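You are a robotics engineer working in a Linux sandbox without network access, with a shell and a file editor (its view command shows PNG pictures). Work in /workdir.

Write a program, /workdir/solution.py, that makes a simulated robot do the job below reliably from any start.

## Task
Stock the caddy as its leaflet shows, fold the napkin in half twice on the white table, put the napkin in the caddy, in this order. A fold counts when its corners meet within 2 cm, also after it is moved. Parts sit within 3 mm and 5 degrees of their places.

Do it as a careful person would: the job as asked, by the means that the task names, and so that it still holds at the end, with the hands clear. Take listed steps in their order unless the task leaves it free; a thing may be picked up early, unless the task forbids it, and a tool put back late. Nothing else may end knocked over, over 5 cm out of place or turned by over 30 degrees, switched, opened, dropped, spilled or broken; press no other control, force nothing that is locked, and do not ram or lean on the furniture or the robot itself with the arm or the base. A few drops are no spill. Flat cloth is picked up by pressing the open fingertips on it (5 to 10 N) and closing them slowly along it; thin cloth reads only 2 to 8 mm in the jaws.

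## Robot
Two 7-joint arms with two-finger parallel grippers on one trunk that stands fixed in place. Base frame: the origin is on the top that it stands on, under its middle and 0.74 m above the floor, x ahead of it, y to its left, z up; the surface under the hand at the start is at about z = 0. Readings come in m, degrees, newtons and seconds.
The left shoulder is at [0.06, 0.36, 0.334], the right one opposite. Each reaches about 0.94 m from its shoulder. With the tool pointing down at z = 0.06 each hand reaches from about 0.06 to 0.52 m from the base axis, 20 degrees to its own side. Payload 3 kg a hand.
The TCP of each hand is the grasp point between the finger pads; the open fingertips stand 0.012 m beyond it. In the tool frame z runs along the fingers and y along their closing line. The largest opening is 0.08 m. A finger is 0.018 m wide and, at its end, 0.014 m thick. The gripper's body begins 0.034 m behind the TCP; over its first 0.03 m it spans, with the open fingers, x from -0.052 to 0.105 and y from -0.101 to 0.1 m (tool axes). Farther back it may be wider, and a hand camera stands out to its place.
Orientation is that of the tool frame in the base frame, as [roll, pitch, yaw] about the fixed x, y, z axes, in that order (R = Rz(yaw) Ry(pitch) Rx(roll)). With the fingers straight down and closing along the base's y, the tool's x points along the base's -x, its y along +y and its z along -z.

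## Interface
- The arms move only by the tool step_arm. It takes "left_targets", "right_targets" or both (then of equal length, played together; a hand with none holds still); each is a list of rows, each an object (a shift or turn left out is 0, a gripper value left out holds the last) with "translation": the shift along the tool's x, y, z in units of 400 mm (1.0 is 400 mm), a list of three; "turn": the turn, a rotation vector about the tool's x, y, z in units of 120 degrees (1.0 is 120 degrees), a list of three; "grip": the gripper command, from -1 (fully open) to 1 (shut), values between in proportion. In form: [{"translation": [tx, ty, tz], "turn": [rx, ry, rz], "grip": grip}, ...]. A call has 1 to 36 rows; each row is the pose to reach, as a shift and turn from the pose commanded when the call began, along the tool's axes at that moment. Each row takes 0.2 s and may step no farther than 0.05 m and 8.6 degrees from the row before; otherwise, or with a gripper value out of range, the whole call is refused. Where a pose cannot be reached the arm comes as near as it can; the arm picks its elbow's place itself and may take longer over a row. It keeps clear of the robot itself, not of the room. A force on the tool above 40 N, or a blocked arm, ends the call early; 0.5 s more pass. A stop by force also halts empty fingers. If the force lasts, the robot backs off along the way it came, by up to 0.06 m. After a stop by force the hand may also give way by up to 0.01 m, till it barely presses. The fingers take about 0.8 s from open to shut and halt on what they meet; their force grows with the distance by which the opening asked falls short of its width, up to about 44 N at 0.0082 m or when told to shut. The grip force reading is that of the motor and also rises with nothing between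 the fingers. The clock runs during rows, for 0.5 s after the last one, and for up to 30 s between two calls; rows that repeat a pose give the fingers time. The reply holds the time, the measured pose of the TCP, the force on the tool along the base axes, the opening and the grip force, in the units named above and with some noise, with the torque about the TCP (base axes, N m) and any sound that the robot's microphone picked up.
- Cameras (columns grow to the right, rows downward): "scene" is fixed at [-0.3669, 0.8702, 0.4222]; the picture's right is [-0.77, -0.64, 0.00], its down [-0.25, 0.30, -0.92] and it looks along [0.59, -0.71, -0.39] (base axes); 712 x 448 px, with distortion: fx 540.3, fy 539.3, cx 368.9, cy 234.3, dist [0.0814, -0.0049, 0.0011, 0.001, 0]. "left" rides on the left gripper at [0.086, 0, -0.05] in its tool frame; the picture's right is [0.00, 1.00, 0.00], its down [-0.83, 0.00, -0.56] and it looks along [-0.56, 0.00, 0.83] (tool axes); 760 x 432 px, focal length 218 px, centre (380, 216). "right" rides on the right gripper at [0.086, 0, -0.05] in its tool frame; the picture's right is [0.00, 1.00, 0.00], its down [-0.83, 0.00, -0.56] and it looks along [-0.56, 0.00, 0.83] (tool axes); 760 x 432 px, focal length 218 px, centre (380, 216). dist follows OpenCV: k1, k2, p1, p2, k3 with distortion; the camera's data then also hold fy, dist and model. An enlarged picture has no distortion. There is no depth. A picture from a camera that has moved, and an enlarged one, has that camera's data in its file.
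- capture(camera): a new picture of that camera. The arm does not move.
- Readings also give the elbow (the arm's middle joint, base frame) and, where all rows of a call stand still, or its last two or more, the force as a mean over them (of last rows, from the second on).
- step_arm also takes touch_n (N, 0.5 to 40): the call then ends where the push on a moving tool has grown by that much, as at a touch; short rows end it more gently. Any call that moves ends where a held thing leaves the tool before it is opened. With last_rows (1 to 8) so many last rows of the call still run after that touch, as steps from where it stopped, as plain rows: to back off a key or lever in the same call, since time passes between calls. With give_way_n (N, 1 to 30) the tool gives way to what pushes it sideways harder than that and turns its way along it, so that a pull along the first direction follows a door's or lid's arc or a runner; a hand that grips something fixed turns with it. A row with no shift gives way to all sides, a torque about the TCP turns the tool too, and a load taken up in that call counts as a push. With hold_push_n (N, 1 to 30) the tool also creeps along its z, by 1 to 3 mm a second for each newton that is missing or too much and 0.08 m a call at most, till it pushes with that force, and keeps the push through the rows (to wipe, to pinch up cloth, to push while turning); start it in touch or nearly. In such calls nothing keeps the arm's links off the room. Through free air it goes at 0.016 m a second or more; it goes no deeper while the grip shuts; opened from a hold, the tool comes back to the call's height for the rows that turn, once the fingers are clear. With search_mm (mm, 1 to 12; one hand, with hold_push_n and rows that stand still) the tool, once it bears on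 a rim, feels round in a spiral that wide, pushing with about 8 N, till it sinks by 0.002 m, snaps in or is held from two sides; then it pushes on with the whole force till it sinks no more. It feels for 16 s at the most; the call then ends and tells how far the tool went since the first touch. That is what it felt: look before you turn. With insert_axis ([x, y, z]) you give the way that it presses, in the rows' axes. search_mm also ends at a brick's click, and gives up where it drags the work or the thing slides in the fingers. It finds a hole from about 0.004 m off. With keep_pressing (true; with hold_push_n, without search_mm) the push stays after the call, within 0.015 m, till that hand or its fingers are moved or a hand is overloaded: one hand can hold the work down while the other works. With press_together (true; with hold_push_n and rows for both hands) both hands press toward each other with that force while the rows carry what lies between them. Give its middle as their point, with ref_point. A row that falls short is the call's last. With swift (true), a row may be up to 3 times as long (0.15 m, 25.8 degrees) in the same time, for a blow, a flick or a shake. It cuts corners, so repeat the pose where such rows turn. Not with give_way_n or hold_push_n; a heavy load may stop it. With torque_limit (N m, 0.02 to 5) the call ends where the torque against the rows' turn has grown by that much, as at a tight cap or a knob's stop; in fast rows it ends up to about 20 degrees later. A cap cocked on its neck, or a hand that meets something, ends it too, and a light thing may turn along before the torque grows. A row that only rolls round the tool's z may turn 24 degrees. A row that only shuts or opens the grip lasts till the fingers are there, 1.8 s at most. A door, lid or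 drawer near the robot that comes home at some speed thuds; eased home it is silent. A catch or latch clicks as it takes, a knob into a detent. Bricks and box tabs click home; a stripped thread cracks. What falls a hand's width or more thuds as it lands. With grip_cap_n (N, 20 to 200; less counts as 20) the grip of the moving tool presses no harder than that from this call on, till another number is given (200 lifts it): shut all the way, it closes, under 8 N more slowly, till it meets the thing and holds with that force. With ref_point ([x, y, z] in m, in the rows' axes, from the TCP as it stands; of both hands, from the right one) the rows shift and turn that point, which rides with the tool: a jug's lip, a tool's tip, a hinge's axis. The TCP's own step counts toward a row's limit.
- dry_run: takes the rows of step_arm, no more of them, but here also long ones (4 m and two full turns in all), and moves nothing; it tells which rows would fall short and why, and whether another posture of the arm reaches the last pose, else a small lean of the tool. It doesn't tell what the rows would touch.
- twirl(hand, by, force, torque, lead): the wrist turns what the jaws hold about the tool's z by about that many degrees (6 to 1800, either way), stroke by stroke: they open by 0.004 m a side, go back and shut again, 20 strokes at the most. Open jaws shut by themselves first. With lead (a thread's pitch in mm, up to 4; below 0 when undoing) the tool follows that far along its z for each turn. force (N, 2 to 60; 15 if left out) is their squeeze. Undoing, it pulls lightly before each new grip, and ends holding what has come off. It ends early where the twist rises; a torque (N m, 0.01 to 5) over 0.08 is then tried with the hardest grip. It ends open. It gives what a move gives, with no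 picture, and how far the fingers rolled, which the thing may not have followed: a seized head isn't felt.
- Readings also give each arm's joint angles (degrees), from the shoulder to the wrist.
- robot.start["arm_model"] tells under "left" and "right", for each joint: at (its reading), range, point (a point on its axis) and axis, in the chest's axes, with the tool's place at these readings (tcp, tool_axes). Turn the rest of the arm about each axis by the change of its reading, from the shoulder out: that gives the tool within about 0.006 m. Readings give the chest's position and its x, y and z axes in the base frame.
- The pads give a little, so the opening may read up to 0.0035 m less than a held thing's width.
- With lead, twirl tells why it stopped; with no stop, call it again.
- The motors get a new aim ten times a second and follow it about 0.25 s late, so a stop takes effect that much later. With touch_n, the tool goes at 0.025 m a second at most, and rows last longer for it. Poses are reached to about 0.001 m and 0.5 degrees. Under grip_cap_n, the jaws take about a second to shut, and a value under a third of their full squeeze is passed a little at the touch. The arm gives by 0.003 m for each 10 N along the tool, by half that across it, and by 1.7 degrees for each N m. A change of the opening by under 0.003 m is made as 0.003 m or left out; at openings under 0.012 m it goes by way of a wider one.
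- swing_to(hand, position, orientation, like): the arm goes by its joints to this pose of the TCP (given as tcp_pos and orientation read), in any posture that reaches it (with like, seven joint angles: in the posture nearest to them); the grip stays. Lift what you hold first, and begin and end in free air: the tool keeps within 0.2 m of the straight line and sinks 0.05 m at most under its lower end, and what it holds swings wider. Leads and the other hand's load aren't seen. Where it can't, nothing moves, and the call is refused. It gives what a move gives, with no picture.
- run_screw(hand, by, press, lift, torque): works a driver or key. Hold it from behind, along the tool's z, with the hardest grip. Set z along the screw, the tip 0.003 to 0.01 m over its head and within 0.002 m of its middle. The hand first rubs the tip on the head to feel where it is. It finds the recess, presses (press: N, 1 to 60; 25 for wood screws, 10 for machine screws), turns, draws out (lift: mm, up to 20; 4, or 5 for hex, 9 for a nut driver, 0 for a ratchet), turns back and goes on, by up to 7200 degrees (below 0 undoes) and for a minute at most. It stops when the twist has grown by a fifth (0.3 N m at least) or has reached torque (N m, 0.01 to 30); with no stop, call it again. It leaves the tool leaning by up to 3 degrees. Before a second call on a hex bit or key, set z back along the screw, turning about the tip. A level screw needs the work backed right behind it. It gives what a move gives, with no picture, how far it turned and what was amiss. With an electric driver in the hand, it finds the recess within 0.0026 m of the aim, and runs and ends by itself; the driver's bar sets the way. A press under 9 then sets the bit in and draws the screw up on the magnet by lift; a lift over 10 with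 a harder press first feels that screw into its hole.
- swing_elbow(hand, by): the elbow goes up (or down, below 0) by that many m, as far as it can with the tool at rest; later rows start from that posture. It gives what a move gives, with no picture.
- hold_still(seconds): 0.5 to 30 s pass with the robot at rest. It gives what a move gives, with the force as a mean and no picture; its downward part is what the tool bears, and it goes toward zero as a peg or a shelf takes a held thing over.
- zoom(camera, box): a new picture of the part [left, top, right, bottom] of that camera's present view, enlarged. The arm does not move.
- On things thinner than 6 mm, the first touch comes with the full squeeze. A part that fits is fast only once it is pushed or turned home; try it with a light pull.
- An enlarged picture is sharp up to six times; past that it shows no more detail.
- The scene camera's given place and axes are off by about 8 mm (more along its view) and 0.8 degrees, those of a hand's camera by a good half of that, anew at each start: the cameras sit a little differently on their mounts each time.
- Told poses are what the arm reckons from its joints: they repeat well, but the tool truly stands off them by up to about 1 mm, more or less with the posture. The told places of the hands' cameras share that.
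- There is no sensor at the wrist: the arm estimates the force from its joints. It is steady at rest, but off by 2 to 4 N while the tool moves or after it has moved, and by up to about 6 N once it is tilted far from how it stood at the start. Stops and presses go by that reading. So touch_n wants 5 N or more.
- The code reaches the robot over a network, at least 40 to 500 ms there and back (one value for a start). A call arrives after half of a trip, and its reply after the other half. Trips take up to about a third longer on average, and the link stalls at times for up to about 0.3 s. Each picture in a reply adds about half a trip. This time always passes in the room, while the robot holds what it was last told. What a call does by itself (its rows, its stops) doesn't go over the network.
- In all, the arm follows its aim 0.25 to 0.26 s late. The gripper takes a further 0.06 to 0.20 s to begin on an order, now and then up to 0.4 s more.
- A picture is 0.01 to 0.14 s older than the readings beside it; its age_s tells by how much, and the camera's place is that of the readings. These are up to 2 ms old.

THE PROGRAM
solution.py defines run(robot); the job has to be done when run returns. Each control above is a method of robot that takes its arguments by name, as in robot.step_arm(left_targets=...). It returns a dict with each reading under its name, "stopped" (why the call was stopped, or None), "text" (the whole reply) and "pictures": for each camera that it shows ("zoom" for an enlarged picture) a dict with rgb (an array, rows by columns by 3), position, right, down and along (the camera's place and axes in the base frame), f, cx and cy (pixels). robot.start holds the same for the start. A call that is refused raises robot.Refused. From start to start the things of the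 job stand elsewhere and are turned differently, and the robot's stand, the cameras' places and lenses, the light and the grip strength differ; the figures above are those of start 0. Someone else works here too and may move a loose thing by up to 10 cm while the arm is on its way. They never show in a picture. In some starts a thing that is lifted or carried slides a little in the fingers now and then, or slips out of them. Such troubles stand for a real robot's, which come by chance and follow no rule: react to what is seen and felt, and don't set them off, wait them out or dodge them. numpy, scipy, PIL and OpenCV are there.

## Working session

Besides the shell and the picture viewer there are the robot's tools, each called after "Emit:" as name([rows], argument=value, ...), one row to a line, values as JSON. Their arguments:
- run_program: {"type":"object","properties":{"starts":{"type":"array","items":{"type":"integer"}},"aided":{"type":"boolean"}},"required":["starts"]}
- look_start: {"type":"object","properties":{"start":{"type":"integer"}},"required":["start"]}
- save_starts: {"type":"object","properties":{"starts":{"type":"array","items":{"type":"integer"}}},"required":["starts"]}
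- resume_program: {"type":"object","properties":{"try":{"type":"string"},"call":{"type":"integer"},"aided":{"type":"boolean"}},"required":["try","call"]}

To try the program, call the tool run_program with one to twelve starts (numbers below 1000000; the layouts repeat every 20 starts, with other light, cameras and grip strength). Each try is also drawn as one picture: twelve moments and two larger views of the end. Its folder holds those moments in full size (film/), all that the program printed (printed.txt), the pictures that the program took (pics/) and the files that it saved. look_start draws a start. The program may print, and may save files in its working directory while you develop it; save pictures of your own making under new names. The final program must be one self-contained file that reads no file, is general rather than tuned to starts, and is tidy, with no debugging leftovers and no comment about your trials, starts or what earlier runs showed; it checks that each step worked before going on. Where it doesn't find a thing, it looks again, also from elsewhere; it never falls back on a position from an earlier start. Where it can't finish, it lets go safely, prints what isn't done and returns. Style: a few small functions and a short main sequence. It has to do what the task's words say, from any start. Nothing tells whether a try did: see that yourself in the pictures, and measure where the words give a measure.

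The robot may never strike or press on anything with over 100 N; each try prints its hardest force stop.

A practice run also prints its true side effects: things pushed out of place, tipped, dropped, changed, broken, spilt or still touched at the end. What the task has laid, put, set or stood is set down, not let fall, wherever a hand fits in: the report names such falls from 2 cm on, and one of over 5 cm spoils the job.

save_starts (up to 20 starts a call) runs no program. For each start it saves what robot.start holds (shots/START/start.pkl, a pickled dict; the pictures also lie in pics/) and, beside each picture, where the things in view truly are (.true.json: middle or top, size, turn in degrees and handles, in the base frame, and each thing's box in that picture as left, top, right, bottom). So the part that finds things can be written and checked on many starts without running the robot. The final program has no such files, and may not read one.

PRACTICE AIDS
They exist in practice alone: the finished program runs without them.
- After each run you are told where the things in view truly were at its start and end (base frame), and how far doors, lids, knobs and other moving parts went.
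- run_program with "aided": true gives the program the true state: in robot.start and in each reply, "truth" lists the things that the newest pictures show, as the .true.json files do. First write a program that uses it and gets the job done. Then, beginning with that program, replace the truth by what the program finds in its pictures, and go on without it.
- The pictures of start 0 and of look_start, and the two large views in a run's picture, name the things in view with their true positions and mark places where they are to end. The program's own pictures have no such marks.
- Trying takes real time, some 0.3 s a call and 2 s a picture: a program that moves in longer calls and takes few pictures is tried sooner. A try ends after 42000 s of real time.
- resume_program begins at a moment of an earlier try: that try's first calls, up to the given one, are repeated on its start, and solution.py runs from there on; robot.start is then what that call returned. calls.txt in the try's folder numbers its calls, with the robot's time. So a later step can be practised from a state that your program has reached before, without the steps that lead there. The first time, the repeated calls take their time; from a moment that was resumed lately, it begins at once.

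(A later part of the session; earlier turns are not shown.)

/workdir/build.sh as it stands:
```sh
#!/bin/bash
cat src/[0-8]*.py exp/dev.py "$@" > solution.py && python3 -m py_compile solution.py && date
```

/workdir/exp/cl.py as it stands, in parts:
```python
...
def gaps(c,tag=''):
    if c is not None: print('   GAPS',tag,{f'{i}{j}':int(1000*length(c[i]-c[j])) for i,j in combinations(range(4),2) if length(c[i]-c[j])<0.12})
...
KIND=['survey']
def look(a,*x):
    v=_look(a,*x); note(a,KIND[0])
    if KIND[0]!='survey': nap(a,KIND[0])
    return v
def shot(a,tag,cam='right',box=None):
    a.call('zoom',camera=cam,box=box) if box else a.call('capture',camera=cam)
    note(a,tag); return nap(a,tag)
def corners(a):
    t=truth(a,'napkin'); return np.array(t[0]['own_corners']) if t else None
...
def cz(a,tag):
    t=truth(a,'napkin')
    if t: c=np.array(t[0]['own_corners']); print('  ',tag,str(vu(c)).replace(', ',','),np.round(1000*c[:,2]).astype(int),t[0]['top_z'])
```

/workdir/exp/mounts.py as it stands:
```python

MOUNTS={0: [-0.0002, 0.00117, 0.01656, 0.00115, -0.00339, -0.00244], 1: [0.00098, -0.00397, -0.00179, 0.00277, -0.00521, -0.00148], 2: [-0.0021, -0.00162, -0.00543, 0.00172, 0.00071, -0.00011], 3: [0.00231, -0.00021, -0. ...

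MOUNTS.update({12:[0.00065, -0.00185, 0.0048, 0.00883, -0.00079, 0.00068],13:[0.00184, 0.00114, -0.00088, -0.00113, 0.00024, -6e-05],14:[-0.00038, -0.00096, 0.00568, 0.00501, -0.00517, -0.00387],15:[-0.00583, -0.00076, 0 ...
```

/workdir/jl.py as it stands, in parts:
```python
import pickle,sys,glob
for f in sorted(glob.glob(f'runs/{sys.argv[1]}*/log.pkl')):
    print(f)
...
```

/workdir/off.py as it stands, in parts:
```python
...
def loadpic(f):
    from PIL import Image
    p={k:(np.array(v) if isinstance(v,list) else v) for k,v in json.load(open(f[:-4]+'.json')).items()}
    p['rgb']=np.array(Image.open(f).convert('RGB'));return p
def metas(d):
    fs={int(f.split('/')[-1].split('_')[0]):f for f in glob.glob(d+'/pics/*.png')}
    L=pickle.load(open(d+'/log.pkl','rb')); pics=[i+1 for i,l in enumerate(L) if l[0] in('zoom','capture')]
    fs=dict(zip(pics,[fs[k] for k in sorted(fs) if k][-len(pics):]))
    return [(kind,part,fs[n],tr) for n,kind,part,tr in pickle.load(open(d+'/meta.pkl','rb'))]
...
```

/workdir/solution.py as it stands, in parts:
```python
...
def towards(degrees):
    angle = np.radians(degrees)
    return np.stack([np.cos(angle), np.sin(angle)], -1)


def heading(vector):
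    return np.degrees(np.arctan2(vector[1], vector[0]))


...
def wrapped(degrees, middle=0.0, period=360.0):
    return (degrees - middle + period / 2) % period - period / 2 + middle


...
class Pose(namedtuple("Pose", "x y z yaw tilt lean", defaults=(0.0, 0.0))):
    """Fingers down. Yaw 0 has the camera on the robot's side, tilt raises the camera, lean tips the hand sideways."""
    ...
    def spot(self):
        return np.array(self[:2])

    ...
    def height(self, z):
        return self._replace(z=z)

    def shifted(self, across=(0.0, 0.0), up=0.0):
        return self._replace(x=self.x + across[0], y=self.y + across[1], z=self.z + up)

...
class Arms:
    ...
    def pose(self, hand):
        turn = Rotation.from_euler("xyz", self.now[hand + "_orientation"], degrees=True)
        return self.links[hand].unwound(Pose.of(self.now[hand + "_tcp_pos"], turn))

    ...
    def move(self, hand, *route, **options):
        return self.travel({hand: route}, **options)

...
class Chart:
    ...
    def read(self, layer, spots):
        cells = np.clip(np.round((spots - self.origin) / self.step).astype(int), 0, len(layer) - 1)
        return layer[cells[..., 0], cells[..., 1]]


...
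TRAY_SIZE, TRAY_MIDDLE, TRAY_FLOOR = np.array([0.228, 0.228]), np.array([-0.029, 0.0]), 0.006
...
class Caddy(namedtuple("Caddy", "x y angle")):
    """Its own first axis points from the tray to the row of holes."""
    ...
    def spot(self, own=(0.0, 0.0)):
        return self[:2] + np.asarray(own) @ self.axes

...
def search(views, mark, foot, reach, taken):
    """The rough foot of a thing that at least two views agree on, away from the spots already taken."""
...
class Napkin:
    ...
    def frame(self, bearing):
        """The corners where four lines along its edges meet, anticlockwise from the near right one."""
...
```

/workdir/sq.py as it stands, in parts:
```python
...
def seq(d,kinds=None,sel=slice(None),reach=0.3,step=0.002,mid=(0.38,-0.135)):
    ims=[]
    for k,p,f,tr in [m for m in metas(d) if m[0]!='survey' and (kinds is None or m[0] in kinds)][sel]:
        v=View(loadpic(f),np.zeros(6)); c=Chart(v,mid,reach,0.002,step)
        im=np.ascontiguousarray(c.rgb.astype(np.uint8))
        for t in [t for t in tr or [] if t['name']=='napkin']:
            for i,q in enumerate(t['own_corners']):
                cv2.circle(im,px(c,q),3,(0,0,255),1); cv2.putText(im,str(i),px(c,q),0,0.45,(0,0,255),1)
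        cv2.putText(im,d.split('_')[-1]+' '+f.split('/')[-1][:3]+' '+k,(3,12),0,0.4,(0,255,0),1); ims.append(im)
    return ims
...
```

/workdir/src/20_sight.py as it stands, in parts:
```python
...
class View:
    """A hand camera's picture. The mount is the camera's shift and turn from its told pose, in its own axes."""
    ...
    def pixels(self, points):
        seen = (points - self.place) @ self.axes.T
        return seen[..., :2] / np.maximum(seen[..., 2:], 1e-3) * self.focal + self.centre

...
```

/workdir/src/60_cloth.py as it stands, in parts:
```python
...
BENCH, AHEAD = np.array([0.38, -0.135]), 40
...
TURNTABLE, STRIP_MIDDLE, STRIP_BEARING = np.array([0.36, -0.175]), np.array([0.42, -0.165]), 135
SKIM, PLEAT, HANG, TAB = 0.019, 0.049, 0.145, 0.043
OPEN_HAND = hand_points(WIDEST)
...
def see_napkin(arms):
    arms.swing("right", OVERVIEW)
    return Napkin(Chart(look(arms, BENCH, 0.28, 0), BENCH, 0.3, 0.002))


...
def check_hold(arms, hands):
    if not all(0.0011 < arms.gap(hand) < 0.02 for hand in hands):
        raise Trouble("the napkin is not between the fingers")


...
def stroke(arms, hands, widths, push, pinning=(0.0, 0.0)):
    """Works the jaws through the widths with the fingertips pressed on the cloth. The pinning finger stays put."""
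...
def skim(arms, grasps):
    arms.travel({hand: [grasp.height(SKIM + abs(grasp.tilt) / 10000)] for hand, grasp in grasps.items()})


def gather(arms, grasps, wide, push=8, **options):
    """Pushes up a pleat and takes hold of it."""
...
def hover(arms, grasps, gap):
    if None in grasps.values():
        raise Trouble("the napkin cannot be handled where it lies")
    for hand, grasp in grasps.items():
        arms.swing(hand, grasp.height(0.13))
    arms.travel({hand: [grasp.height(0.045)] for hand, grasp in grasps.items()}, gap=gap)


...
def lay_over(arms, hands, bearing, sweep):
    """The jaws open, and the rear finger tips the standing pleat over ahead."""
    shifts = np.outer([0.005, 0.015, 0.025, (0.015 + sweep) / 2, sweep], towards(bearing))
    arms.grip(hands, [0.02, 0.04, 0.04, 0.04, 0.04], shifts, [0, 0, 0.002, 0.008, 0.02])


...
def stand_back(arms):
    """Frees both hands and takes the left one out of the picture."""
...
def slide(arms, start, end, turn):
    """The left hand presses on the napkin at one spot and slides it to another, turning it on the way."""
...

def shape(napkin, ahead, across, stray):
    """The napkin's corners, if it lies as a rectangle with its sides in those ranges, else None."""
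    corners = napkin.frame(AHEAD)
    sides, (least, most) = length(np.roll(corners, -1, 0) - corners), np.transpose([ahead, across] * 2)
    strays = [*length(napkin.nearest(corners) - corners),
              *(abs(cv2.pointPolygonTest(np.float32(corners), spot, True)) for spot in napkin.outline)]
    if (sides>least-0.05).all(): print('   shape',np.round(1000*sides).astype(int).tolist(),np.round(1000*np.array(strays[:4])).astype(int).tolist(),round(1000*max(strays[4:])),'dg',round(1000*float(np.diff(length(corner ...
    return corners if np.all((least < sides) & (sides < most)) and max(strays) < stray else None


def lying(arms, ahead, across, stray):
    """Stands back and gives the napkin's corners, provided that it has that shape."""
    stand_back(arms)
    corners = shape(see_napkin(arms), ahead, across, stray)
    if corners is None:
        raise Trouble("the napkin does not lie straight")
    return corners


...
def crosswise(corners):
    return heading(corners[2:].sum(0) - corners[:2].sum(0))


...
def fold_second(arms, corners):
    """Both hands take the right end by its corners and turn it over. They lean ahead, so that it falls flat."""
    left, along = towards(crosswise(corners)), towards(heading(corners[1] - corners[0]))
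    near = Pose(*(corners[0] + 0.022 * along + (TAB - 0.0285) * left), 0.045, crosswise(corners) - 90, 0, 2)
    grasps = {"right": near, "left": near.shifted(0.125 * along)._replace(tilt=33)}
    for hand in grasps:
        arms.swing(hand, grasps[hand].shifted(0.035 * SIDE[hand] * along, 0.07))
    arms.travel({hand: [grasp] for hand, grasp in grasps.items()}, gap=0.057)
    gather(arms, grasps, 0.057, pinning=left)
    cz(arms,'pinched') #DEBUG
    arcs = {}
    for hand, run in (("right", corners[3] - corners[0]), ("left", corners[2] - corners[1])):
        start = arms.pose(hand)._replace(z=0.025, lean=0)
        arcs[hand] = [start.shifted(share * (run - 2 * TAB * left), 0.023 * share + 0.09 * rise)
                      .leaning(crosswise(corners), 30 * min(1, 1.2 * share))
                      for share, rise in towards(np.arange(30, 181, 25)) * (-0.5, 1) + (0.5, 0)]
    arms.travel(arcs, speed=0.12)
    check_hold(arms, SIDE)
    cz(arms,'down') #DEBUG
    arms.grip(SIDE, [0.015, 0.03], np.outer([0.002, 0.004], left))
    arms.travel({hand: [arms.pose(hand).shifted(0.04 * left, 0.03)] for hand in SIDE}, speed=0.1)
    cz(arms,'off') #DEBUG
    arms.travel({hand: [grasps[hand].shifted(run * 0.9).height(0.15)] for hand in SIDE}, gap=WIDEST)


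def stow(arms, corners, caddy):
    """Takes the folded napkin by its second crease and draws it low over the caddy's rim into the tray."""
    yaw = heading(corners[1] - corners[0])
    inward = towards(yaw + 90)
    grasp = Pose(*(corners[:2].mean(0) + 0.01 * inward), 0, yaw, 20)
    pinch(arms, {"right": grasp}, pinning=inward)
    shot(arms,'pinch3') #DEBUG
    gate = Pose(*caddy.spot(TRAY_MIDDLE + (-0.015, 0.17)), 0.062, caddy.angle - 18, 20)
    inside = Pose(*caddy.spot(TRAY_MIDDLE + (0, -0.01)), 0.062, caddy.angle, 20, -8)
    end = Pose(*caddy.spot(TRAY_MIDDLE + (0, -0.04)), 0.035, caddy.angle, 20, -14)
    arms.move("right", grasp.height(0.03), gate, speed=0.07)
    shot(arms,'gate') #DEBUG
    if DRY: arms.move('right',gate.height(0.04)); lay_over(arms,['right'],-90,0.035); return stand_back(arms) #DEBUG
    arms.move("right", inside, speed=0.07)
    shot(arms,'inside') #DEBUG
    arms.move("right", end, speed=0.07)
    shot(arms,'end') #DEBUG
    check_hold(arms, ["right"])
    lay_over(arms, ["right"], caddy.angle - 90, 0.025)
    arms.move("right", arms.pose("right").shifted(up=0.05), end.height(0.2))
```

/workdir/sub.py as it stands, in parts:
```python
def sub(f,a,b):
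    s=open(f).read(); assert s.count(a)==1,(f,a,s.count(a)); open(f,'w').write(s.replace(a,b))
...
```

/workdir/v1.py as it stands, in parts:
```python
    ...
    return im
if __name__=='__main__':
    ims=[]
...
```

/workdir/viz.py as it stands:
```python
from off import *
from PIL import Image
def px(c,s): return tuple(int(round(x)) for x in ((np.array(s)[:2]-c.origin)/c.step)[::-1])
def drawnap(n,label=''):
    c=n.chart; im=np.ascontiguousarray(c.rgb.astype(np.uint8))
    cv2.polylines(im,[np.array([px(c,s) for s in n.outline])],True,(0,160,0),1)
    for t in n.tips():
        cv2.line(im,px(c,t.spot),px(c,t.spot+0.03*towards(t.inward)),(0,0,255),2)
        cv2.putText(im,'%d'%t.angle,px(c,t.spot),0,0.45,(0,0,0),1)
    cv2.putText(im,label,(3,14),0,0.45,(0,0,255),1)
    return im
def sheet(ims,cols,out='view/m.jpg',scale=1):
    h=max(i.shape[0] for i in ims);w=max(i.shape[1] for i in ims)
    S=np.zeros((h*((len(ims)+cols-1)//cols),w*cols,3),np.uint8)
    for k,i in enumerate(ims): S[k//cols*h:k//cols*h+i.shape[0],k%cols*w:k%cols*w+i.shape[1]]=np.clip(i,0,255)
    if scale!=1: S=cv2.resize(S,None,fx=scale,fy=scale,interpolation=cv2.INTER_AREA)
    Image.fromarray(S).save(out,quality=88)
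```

View /workdir/view/m.jpg

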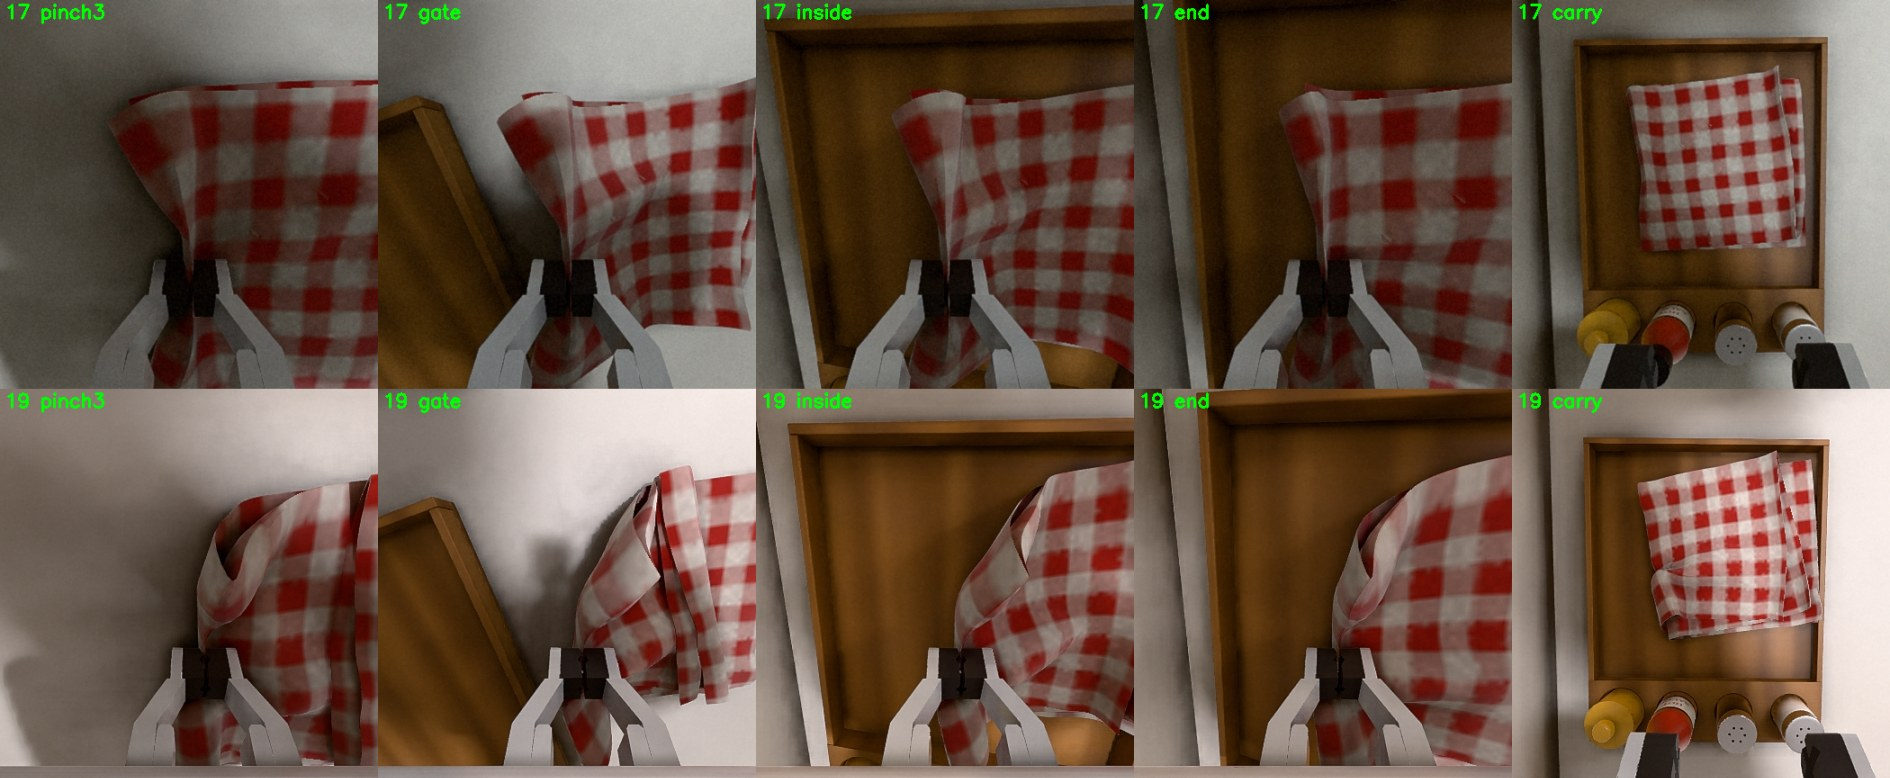

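```bash
cd /workdir; cat sub.py; cp -r src src_bak_ctx15
python3 - <<'E'
s=open('src/60_cloth.py').read()
i=s.index('def stow(')
s=s[:i]+'''def stow(arms, corners, caddy):
    """Takes the folded napkin by its open end, which keeps the corners together, and draws it low into the tray."""
    yaw = heading(corners[1] - corners[0])
    inward = towards(yaw + 90)
    grasps = {"right": Pose(*(corners[:2].mean(0) + (STOW_TAB - 0.0285) * inward), 0, yaw, 20)}
    hover(arms, grasps, 0.057)
    gather(arms, grasps, 0.057, pinning=inward)
    shot(arms,'pinch3') #DEBUG
    gate = Pose(*caddy.spot(TRAY_MIDDLE + (0, 0.17)), 0.055, caddy.angle - 8, 20)
    inside = Pose(*caddy.spot(TRAY_MIDDLE + (0, -0.01)), 0.055, caddy.angle, 20, -8)
    end = Pose(*caddy.spot(TRAY_MIDDLE + (0, -0.04)), 0.03, caddy.angle, 20, -14)
    arms.move("right", arms.pose("right").height(0.03), gate, speed=0.07)
    shot(arms,'gate') #DEBUG
    if DRY: arms.move('right',gate.height(0.025)); lay_over(arms,['right'],-90,0.025); return stand_back(arms) #DEBUG
    arms.move("right", inside, speed=0.07)
    shot(arms,'inside') #DEBUG
    arms.move("right", end, speed=0.07)
    shot(arms,'end') #DEBUG
    check_hold(arms, ["right"])
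    lay_over(arms, ["right"], caddy.angle - 90, 0.025)
    arms.move("right", arms.pose("right").shifted(up=0.05), end.height(0.2))
'''
s=s.replace("run - 2 * TAB * left","run - SHORT * left")
s=s.replace("SKIM, PLEAT, HANG, TAB = 0.019, 0.049, 0.145, 0.043","SKIM, PLEAT, HANG, TAB, SHORT, STOW_TAB = 0.019, 0.049, 0.145, 0.043, 0.086, 0.043")
s=s.replace("def shape(napkin, ahead, across, stray):","def shape(napkin, ahead, across, stray, bearing=AHEAD):").replace("napkin.frame(AHEAD)","napkin.frame(bearing)")
s=s.replace("def lying(arms, ahead, across, stray):","def lying(arms, *shaped):").replace("shape(see_napkin(arms), ahead, across, stray)","shape(see_napkin(arms), *shaped)")
open('src/60_cloth.py','w').write(s)
E
grep MOUNT runs/079_start1[6-9]/printed.txt
python3 - <<'E'
import re
out={}
for s in range(16,20):
    l=[l for l in open(f'/workdir/runs/079_start{s}/printed.txt') if 'MOUNT' in l][0]; out[s]=eval(re.search(r'\[.*?\]',l).group())
open('/workdir/exp/mounts.py','a').write(f'\nMOUNTS.update({out})\n')
E
cat > exp/y1.py <<'E'
DRY=False
def iron(a,q,inset,far,back=0.075,push=7):
    left=towards(crosswise(q)); c=q[2] if far else q[3]; along=towards(heading(q[1]-q[0]))*(-1 if far else 1)
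    g=Pose(*(c+inset*along-(back-0.0065)*left),0,crosswise(q)-270)
    hover(a,{'left':g},0.013); skim(a,{'left':g}); stroke(a,['left'],(0.013,0.08),push,pinning=-left)
    a.move('left',a.pose('left').height(0.05)); cz(a,'ironed'); gaps(corners(a))
def close(a,q,k):
    KIND[0]=k; look(a,q.mean(0),0.13,0); gaps(corners(a),k); KIND[0]='spread'
def finish(a,q):
    slide(a,q.mean(0),np.array([0.41,-0.15]),wrapped(252-crosswise(q)))
    q=lying(a,(0.13,0.2),(0.13,0.2),0.03,-18); close(a,q,'fold2')
    caddy=Caddy(0.357,-0.52,0); stow(a,q,caddy)
    a.move('right',Pose(0.42,-0.5,0.25,0,30)); KIND[0]='tray'; look(a,caddy.spot(),0.2,0.01); c=corners(a); gaps(c,'3'); print(c)
def main(a):
    global CAP,TAB,SHORT
    CAP=2000; a.mount=np.array(MOUNTS[19]); KIND[0]='spread'
    q=lying(a,(0.14,0.182),(0.29,0.36),0.03)
    TAB,SHORT=0.036,0.064
    fold_second(a,q)
    q=lying(a,(0.13,0.2),(0.13,0.2),0.03); close(a,q,'fold2')
    finish(a,q)
E
./build.sh exp/mounts.py exp/cl.py exp/y1.py; python3 names.py solution.py
```

```text
def sub(f,a,b):
    s=open(f).read(); assert s.count(a)==1,(f,a,s.count(a)); open(f,'w').write(s.replace(a,b))
def subf(f,name,new):
    import re
    s=open(f).read(); a=s.index('def '+name+'('); m=re.search(r'\n\n\n(?=\S)',s[a:]); b=a+m.start() if m else len(s)
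    open(f,'w').write(s[:a]+new.strip('\n')+(s[b:] if m else '\n'))
runs/079_start16/printed.txt:MOUNT [0.002, 0.00328, 0.00037, 0.00631, 0.00571, 0.0031] Caddy(x=np.float64(0.35663295613673074), y=np.float64(-0.5184245425901354), angle=np.float64(-0.3248061039797818))
runs/079_start17/printed.txt:MOUNT [-0.00061, 0.00172, 0.00851, 0.0011, -0.00082, -0.00085] Caddy(x=np.float64(0.35619601447673166), y=np.float64(-0.520783225857019), angle=np.float64(0.5001537220436916))
runs/079_start18/printed.txt:MOUNT [-0.00618, 7e-05, -0.00112, 0.00728, -0.00304, -0.00252] Caddy(x=np.float64(0.3568213243051718), y=np.float64(-0.5200453907033298), angle=np.float64(-0.0907834614997114))
runs/079_start19/printed.txt:MOUNT [-0.00728, -0.00095, -0.00128, -0.00172, -0.00236, -0.00174] Caddy(x=np.float64(0.35600169936915077), y=np.float64(-0.519277302099162), angle=np.float64(-0.3326967010882669))
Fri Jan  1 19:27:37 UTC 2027
undefined overhang place_strip
unused stock_caddy; unused fold_first; unused place_strip; unused draglay; unused begin; unused iron; 
```

Emit:
resume_program(try="079_start19", call=250, aided=true)

```text
start 19: the program ran to its end; ended at 522 s after 47 calls; force stops 0; side effects: none; picture: runs/080_start19/film.png
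truly, at the start (base frame, m): white salt shaker middle [0.402, -0.447, 0.04], turned 90.0 degrees; black pepper shaker middle [0.402, -0.52, 0.04], turned 90.0 degrees; hot sauce bottle middle [0.402, -0.593, 0.064], turned -90.0 degrees; honey pot middle [0.328, -0.56, 0.031], turned 90.0 degrees; honey pot lid middle [0.328, -0.48, 0.021], turned 90.0 degrees; steel shaker cap middle [0.254, -0.447, 0.014], turned 90.0 degrees; steel shaker cap middle [0.254, -0.52, 0.014], turned 90.0 degrees; black sauce cap middle [0.254, -0.593, 0.015], turned 90.0 degrees; napkin middle [0.411, -0.239, 0.024], its own corners [[0.364, -0.354, 0.004], [0.411, -0.261, 0.001], [0.502, -0.132, 0.001], [0.342, -0.228, 0.006]], 22% lying open; white table top [0.365, -0.085, 0.0], turned -90.0 degrees; caddy top [0.328, -0.52, 0.006], turned -90.0 degrees; wooden table caddy middle [0.357, -0.52, 0.011], turned -90.0 degrees; leaflet middle [0.654, 0.254, 0.133], turned -98.0 degrees
truly, at the end (base frame, m): white salt shaker middle [0.478, -0.433, 0.04], turned 92.0 degrees; black pepper shaker middle [0.478, -0.49, 0.04], turned 89.0 degrees; hot sauce bottle middle [0.478, -0.549, 0.064], turned -90.0 degrees; honey pot middle [0.478, -0.606, 0.031], turned 90.0 degrees; honey pot lid middle [0.478, -0.606, 0.065], turned 90.0 degrees; steel shaker cap middle [0.478, -0.433, 0.072], turned 93.0 degrees; steel shaker cap middle [0.478, -0.49, 0.072], turned 87.0 degrees; black sauce cap middle [0.478, -0.549, 0.115], turned 90.0 degrees; napkin middle [0.326, -0.453, 0.011], its own corners [[0.285, -0.468, 0.014], [0.249, -0.554, 0.009], [0.255, -0.399, 0.001], [0.251, -0.388, 0.001]], 35% lying open; white table top [0.365, -0.085, 0.0], turned -90.0 degrees; caddy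 top [0.328, -0.52, 0.006], turned -90.0 degrees; wooden table caddy middle [0.357, -0.52, 0.011], turned -90.0 degrees; blue shorts middle [0.334, 0.352, 0.04], its own corners (two of the hem, then the upper outer ends) [[0.391, 0.168, 0.034], [0.407, 0.186, 0.042], [0.487, 0.3, 0.033], [0.487, 0.289, 0.042]], the middle of its top edge [0.495, 0.48, 0.048], 33% lying open; folded beige shorts middle [0.346, 0.325, 0.024], turned -89.0 degrees; folded grey shorts middle [0.338, 0.322, 0.008], turned -91.0 degrees; leaflet middle [0.654, 0.254, 0.133], turned -98.0 degrees
```

```bash
cd /workdir; cat > pv.py <<'E'
from sq import *
import sys
def pv(ds,cols=5,scale=0.85,kinds=None):
    ims=[]
    for d in ds:
        s=int(d.split('start')[1])
        for k,p,f,tr in metas(d):
            if k=='survey' or (kinds and k not in kinds): continue
            pic=loadpic(f); v=View(pic,np.array(MOUNTS.get(s,[0]*6),float)); im=np.ascontiguousarray(pic['rgb'])
            for t in [t for t in tr or [] if t['name']=='napkin']:
                for i,q in enumerate(t['own_corners']):
                    u=tuple(int(x) for x in v.pixels(np.array(q))); cv2.circle(im,u,2,(0,0,255),-1); cv2.putText(im,str(i),(u[0]+5+9*i,u[1]),0,0.5,(0,0,255),1)
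            h,w=im.shape[:2]; im=np.ascontiguousarray(im[:432,max(0,w//2-216):w//2+216]); cv2.putText(im,f'{d[5:8]}/{s} {k}',(5,20),0,0.7,(0,255,0),2); ims.append(im)
    sheet(ims,cols,scale=scale)
if __name__=='__main__': pv(sorted(glob.glob(f'runs/{sys.argv[1]}*')),kinds=sys.argv[2:] or None)
E
cat > p.sh <<'E'
#!/bin/bash
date; for d in runs/$1*; do echo $d; grep -E -v "^[. ]*$|^   T |side" $d/printed.txt | cut -c1-200; done; rm -f view/m.jpg; python3 pv.py "$@"
E
chmod +x p.sh; ./p.sh 080 fold2 pinch3 gate inside end tray
```

```text
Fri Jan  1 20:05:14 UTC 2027
runs/080_start19
   shape [168, 334, 163, 329] [1, 6, 4, 2] 6 dg 3
   reshut [('right', 0.0065, 6.5)]
   pinch ('right', [-36, -186], 45, 0, 0.0058, 15) ('left', [83, -179], 45, 33, 0.0022, 24) 459
   pinched [[98,-179],[97,-179],[80,121],[82,116]] [ 1 13  1  1] 0.023
   down [[12,10],[71,89],[80,121],[82,116]] [ 5 44  2  1] 0.051
   off [[29,12],[75,73],[80,122],[82,116]] [ 7 11  1  1] 0.033
   shape [162, 148, 166, 150] [1, 3, 2, 2] 6 dg 15
   GAPS fold2 {'01': 76, '03': 117, '12': 50, '13': 45, '23': 5}
   slid [9, 39] [13, -31] 115
   shape [165, 149, 163, 150] [1, 3, 2, 3] 5 dg 14
   GAPS fold2 {'01': 75, '03': 117, '12': 48, '13': 43, '23': 6}
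   pinch ('right', [-21, -55], -29, 20, 0.0022, 24) 507
   GAPS 3 {'01': 93, '02': 76, '03': 87, '23': 11}
[[ 0.285 -0.468  0.014]
 [ 0.249 -0.554  0.009]
 [ 0.255 -0.399  0.001]
 [ 0.251 -0.388  0.001]]
real 414.7826352119446 20:00:18
```

View /workdir/view/m.jpg

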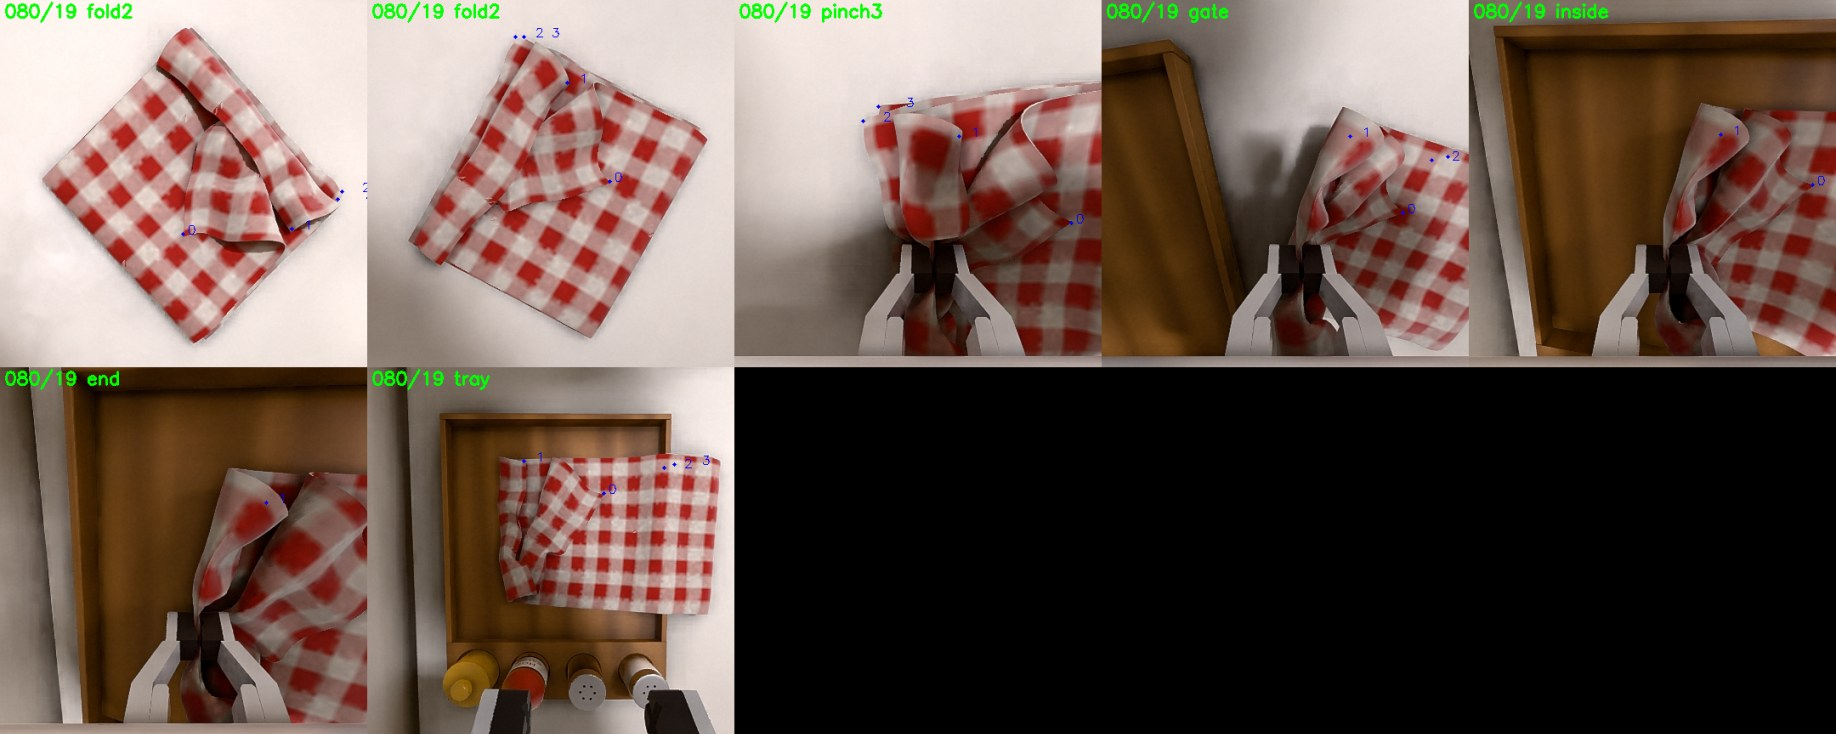

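```bash
cd /workdir; python3 - <<'E'
from sub import *
sub('exp/y1.py',"    TAB,SHORT=0.036,0.064\n","")
sub('exp/y1.py',"    finish(a,q)\n","    iron(a,q,0.05,True); q=lying(a,(0.13,0.2),(0.13,0.2),0.03); close(a,q,'fold2')\n    finish(a,q)\n")
E
./build.sh exp/mounts.py exp/cl.py exp/y1.py
```

```text
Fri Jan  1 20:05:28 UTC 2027
```

Emit:
resume_program(try="079_start19", call=250, aided=true)

```text
start 19: the program ran to its end; ended at 540 s after 57 calls; force stops 0; side effects: none; picture: runs/081_start19/film.png
truly, at the start (base frame, m): white salt shaker middle [0.402, -0.447, 0.04], turned 90.0 degrees; black pepper shaker middle [0.402, -0.52, 0.04], turned 90.0 degrees; hot sauce bottle middle [0.402, -0.593, 0.064], turned -90.0 degrees; honey pot middle [0.328, -0.56, 0.031], turned 90.0 degrees; honey pot lid middle [0.328, -0.48, 0.021], turned 90.0 degrees; steel shaker cap middle [0.254, -0.447, 0.014], turned 90.0 degrees; steel shaker cap middle [0.254, -0.52, 0.014], turned 90.0 degrees; black sauce cap middle [0.254, -0.593, 0.015], turned 90.0 degrees; napkin middle [0.411, -0.239, 0.024], its own corners [[0.364, -0.354, 0.004], [0.411, -0.261, 0.001], [0.502, -0.132, 0.001], [0.342, -0.228, 0.006]], 22% lying open; white table top [0.365, -0.085, 0.0], turned -90.0 degrees; caddy top [0.328, -0.52, 0.006], turned -90.0 degrees; wooden table caddy middle [0.357, -0.52, 0.011], turned -90.0 degrees; leaflet middle [0.654, 0.254, 0.133], turned -98.0 degrees
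truly, at the end (base frame, m): white salt shaker middle [0.478, -0.433, 0.04], turned 92.0 degrees; black pepper shaker middle [0.478, -0.49, 0.04], turned 89.0 degrees; hot sauce bottle middle [0.478, -0.549, 0.064], turned -90.0 degrees; honey pot middle [0.478, -0.606, 0.031], turned 90.0 degrees; honey pot lid middle [0.478, -0.606, 0.065], turned 90.0 degrees; steel shaker cap middle [0.478, -0.433, 0.072], turned 93.0 degrees; steel shaker cap middle [0.478, -0.49, 0.072], turned 87.0 degrees; black sauce cap middle [0.478, -0.549, 0.115], turned 90.0 degrees; napkin middle [0.34, -0.434, 0.009], its own corners [[0.25, -0.585, 0.009], [0.25, -0.586, 0.009], [0.28, -0.326, 0.001], [0.278, -0.295, 0.001]], 45% lying open; white table top [0.365, -0.085, 0.0], turned -90.0 degrees; caddy top [0.328, -0.52, 0.006], turned -90.0 degrees; wooden table caddy middle [0.357, -0.52, 0.011], turned -90.0 degrees; blue shorts middle [0.334, 0.352, 0.04], its own corners (two of the hem, then the upper outer ends) [[0.391, 0.168, 0.034], [0.407, 0.186, 0.042], [0.487, 0.3, 0.033], [0.487, 0.289, 0.042]], the middle of its top edge [0.495, 0.48, 0.048], 33% lying open; folded beige shorts middle [0.346, 0.325, 0.024], turned -89.0 degrees; folded grey shorts middle [0.338, 0.322, 0.008], turned -91.0 degrees; leaflet middle [0.654, 0.254, 0.133], turned -98.0 degrees
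```

```bash
cd /workdir; ./p.sh 081 fold2 pinch3 gate inside end tray
```

```text
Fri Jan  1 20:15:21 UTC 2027
runs/081_start19
   shape [167, 334, 163, 329] [1, 6, 4, 2] 6 dg 3
   pinch ('right', [-36, -180], 45, 0, 0.0043, 16) ('left', [83, -172], 44, 33, 0.0036, 24) 452
   pinched [[99,-172],[102,-173],[75,125],[77,120]] [1 4 1 1] 0.022
   down [[76,68],[80,67],[76,124],[77,120]] [33 37  1  1] 0.053
   off [[76,120],[77,125],[75,125],[77,120]] [11 13  2  1] 0.013
   shape [164, 172, 163, 166] [10, 2, 1, 1] 9 dg 1
   GAPS fold2 {'01': 4, '02': 10, '03': 10, '12': 11, '13': 12, '23': 5}
   ironed [[72,176],[73,179],[71,179],[73,175]] [10 12  2  1] 0.012
   GAPS  {'01': 3, '02': 8, '03': 9, '12': 10, '13': 11, '23': 5}
   shape [164, 172, 162, 167] [11, 2, 0, 1] 9 dg -1
   GAPS fold2 {'01': 3, '02': 8, '03': 9, '12': 10, '13': 11, '23': 5}
   slid [1, 91] [13, -31] 117
   shape [165, 168, 165, 168] [2, 1, 11, 2] 8 dg 2
   GAPS fold2 {'01': 4, '02': 11, '03': 10, '12': 12, '13': 12, '23': 5}
   reshut [('right', 0.0047, 7.2)]
   pinch ('right', [-26, -58], -18, 20, 0.004, 19) 525
   GAPS 3 {'01': 1, '23': 31}
[[ 0.25  -0.585  0.009]
 [ 0.25  -0.586  0.009]
 [ 0.28  -0.326  0.001]
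 [ 0.278 -0.295  0.001]]
real 519.1366498470306 20:14:41
```

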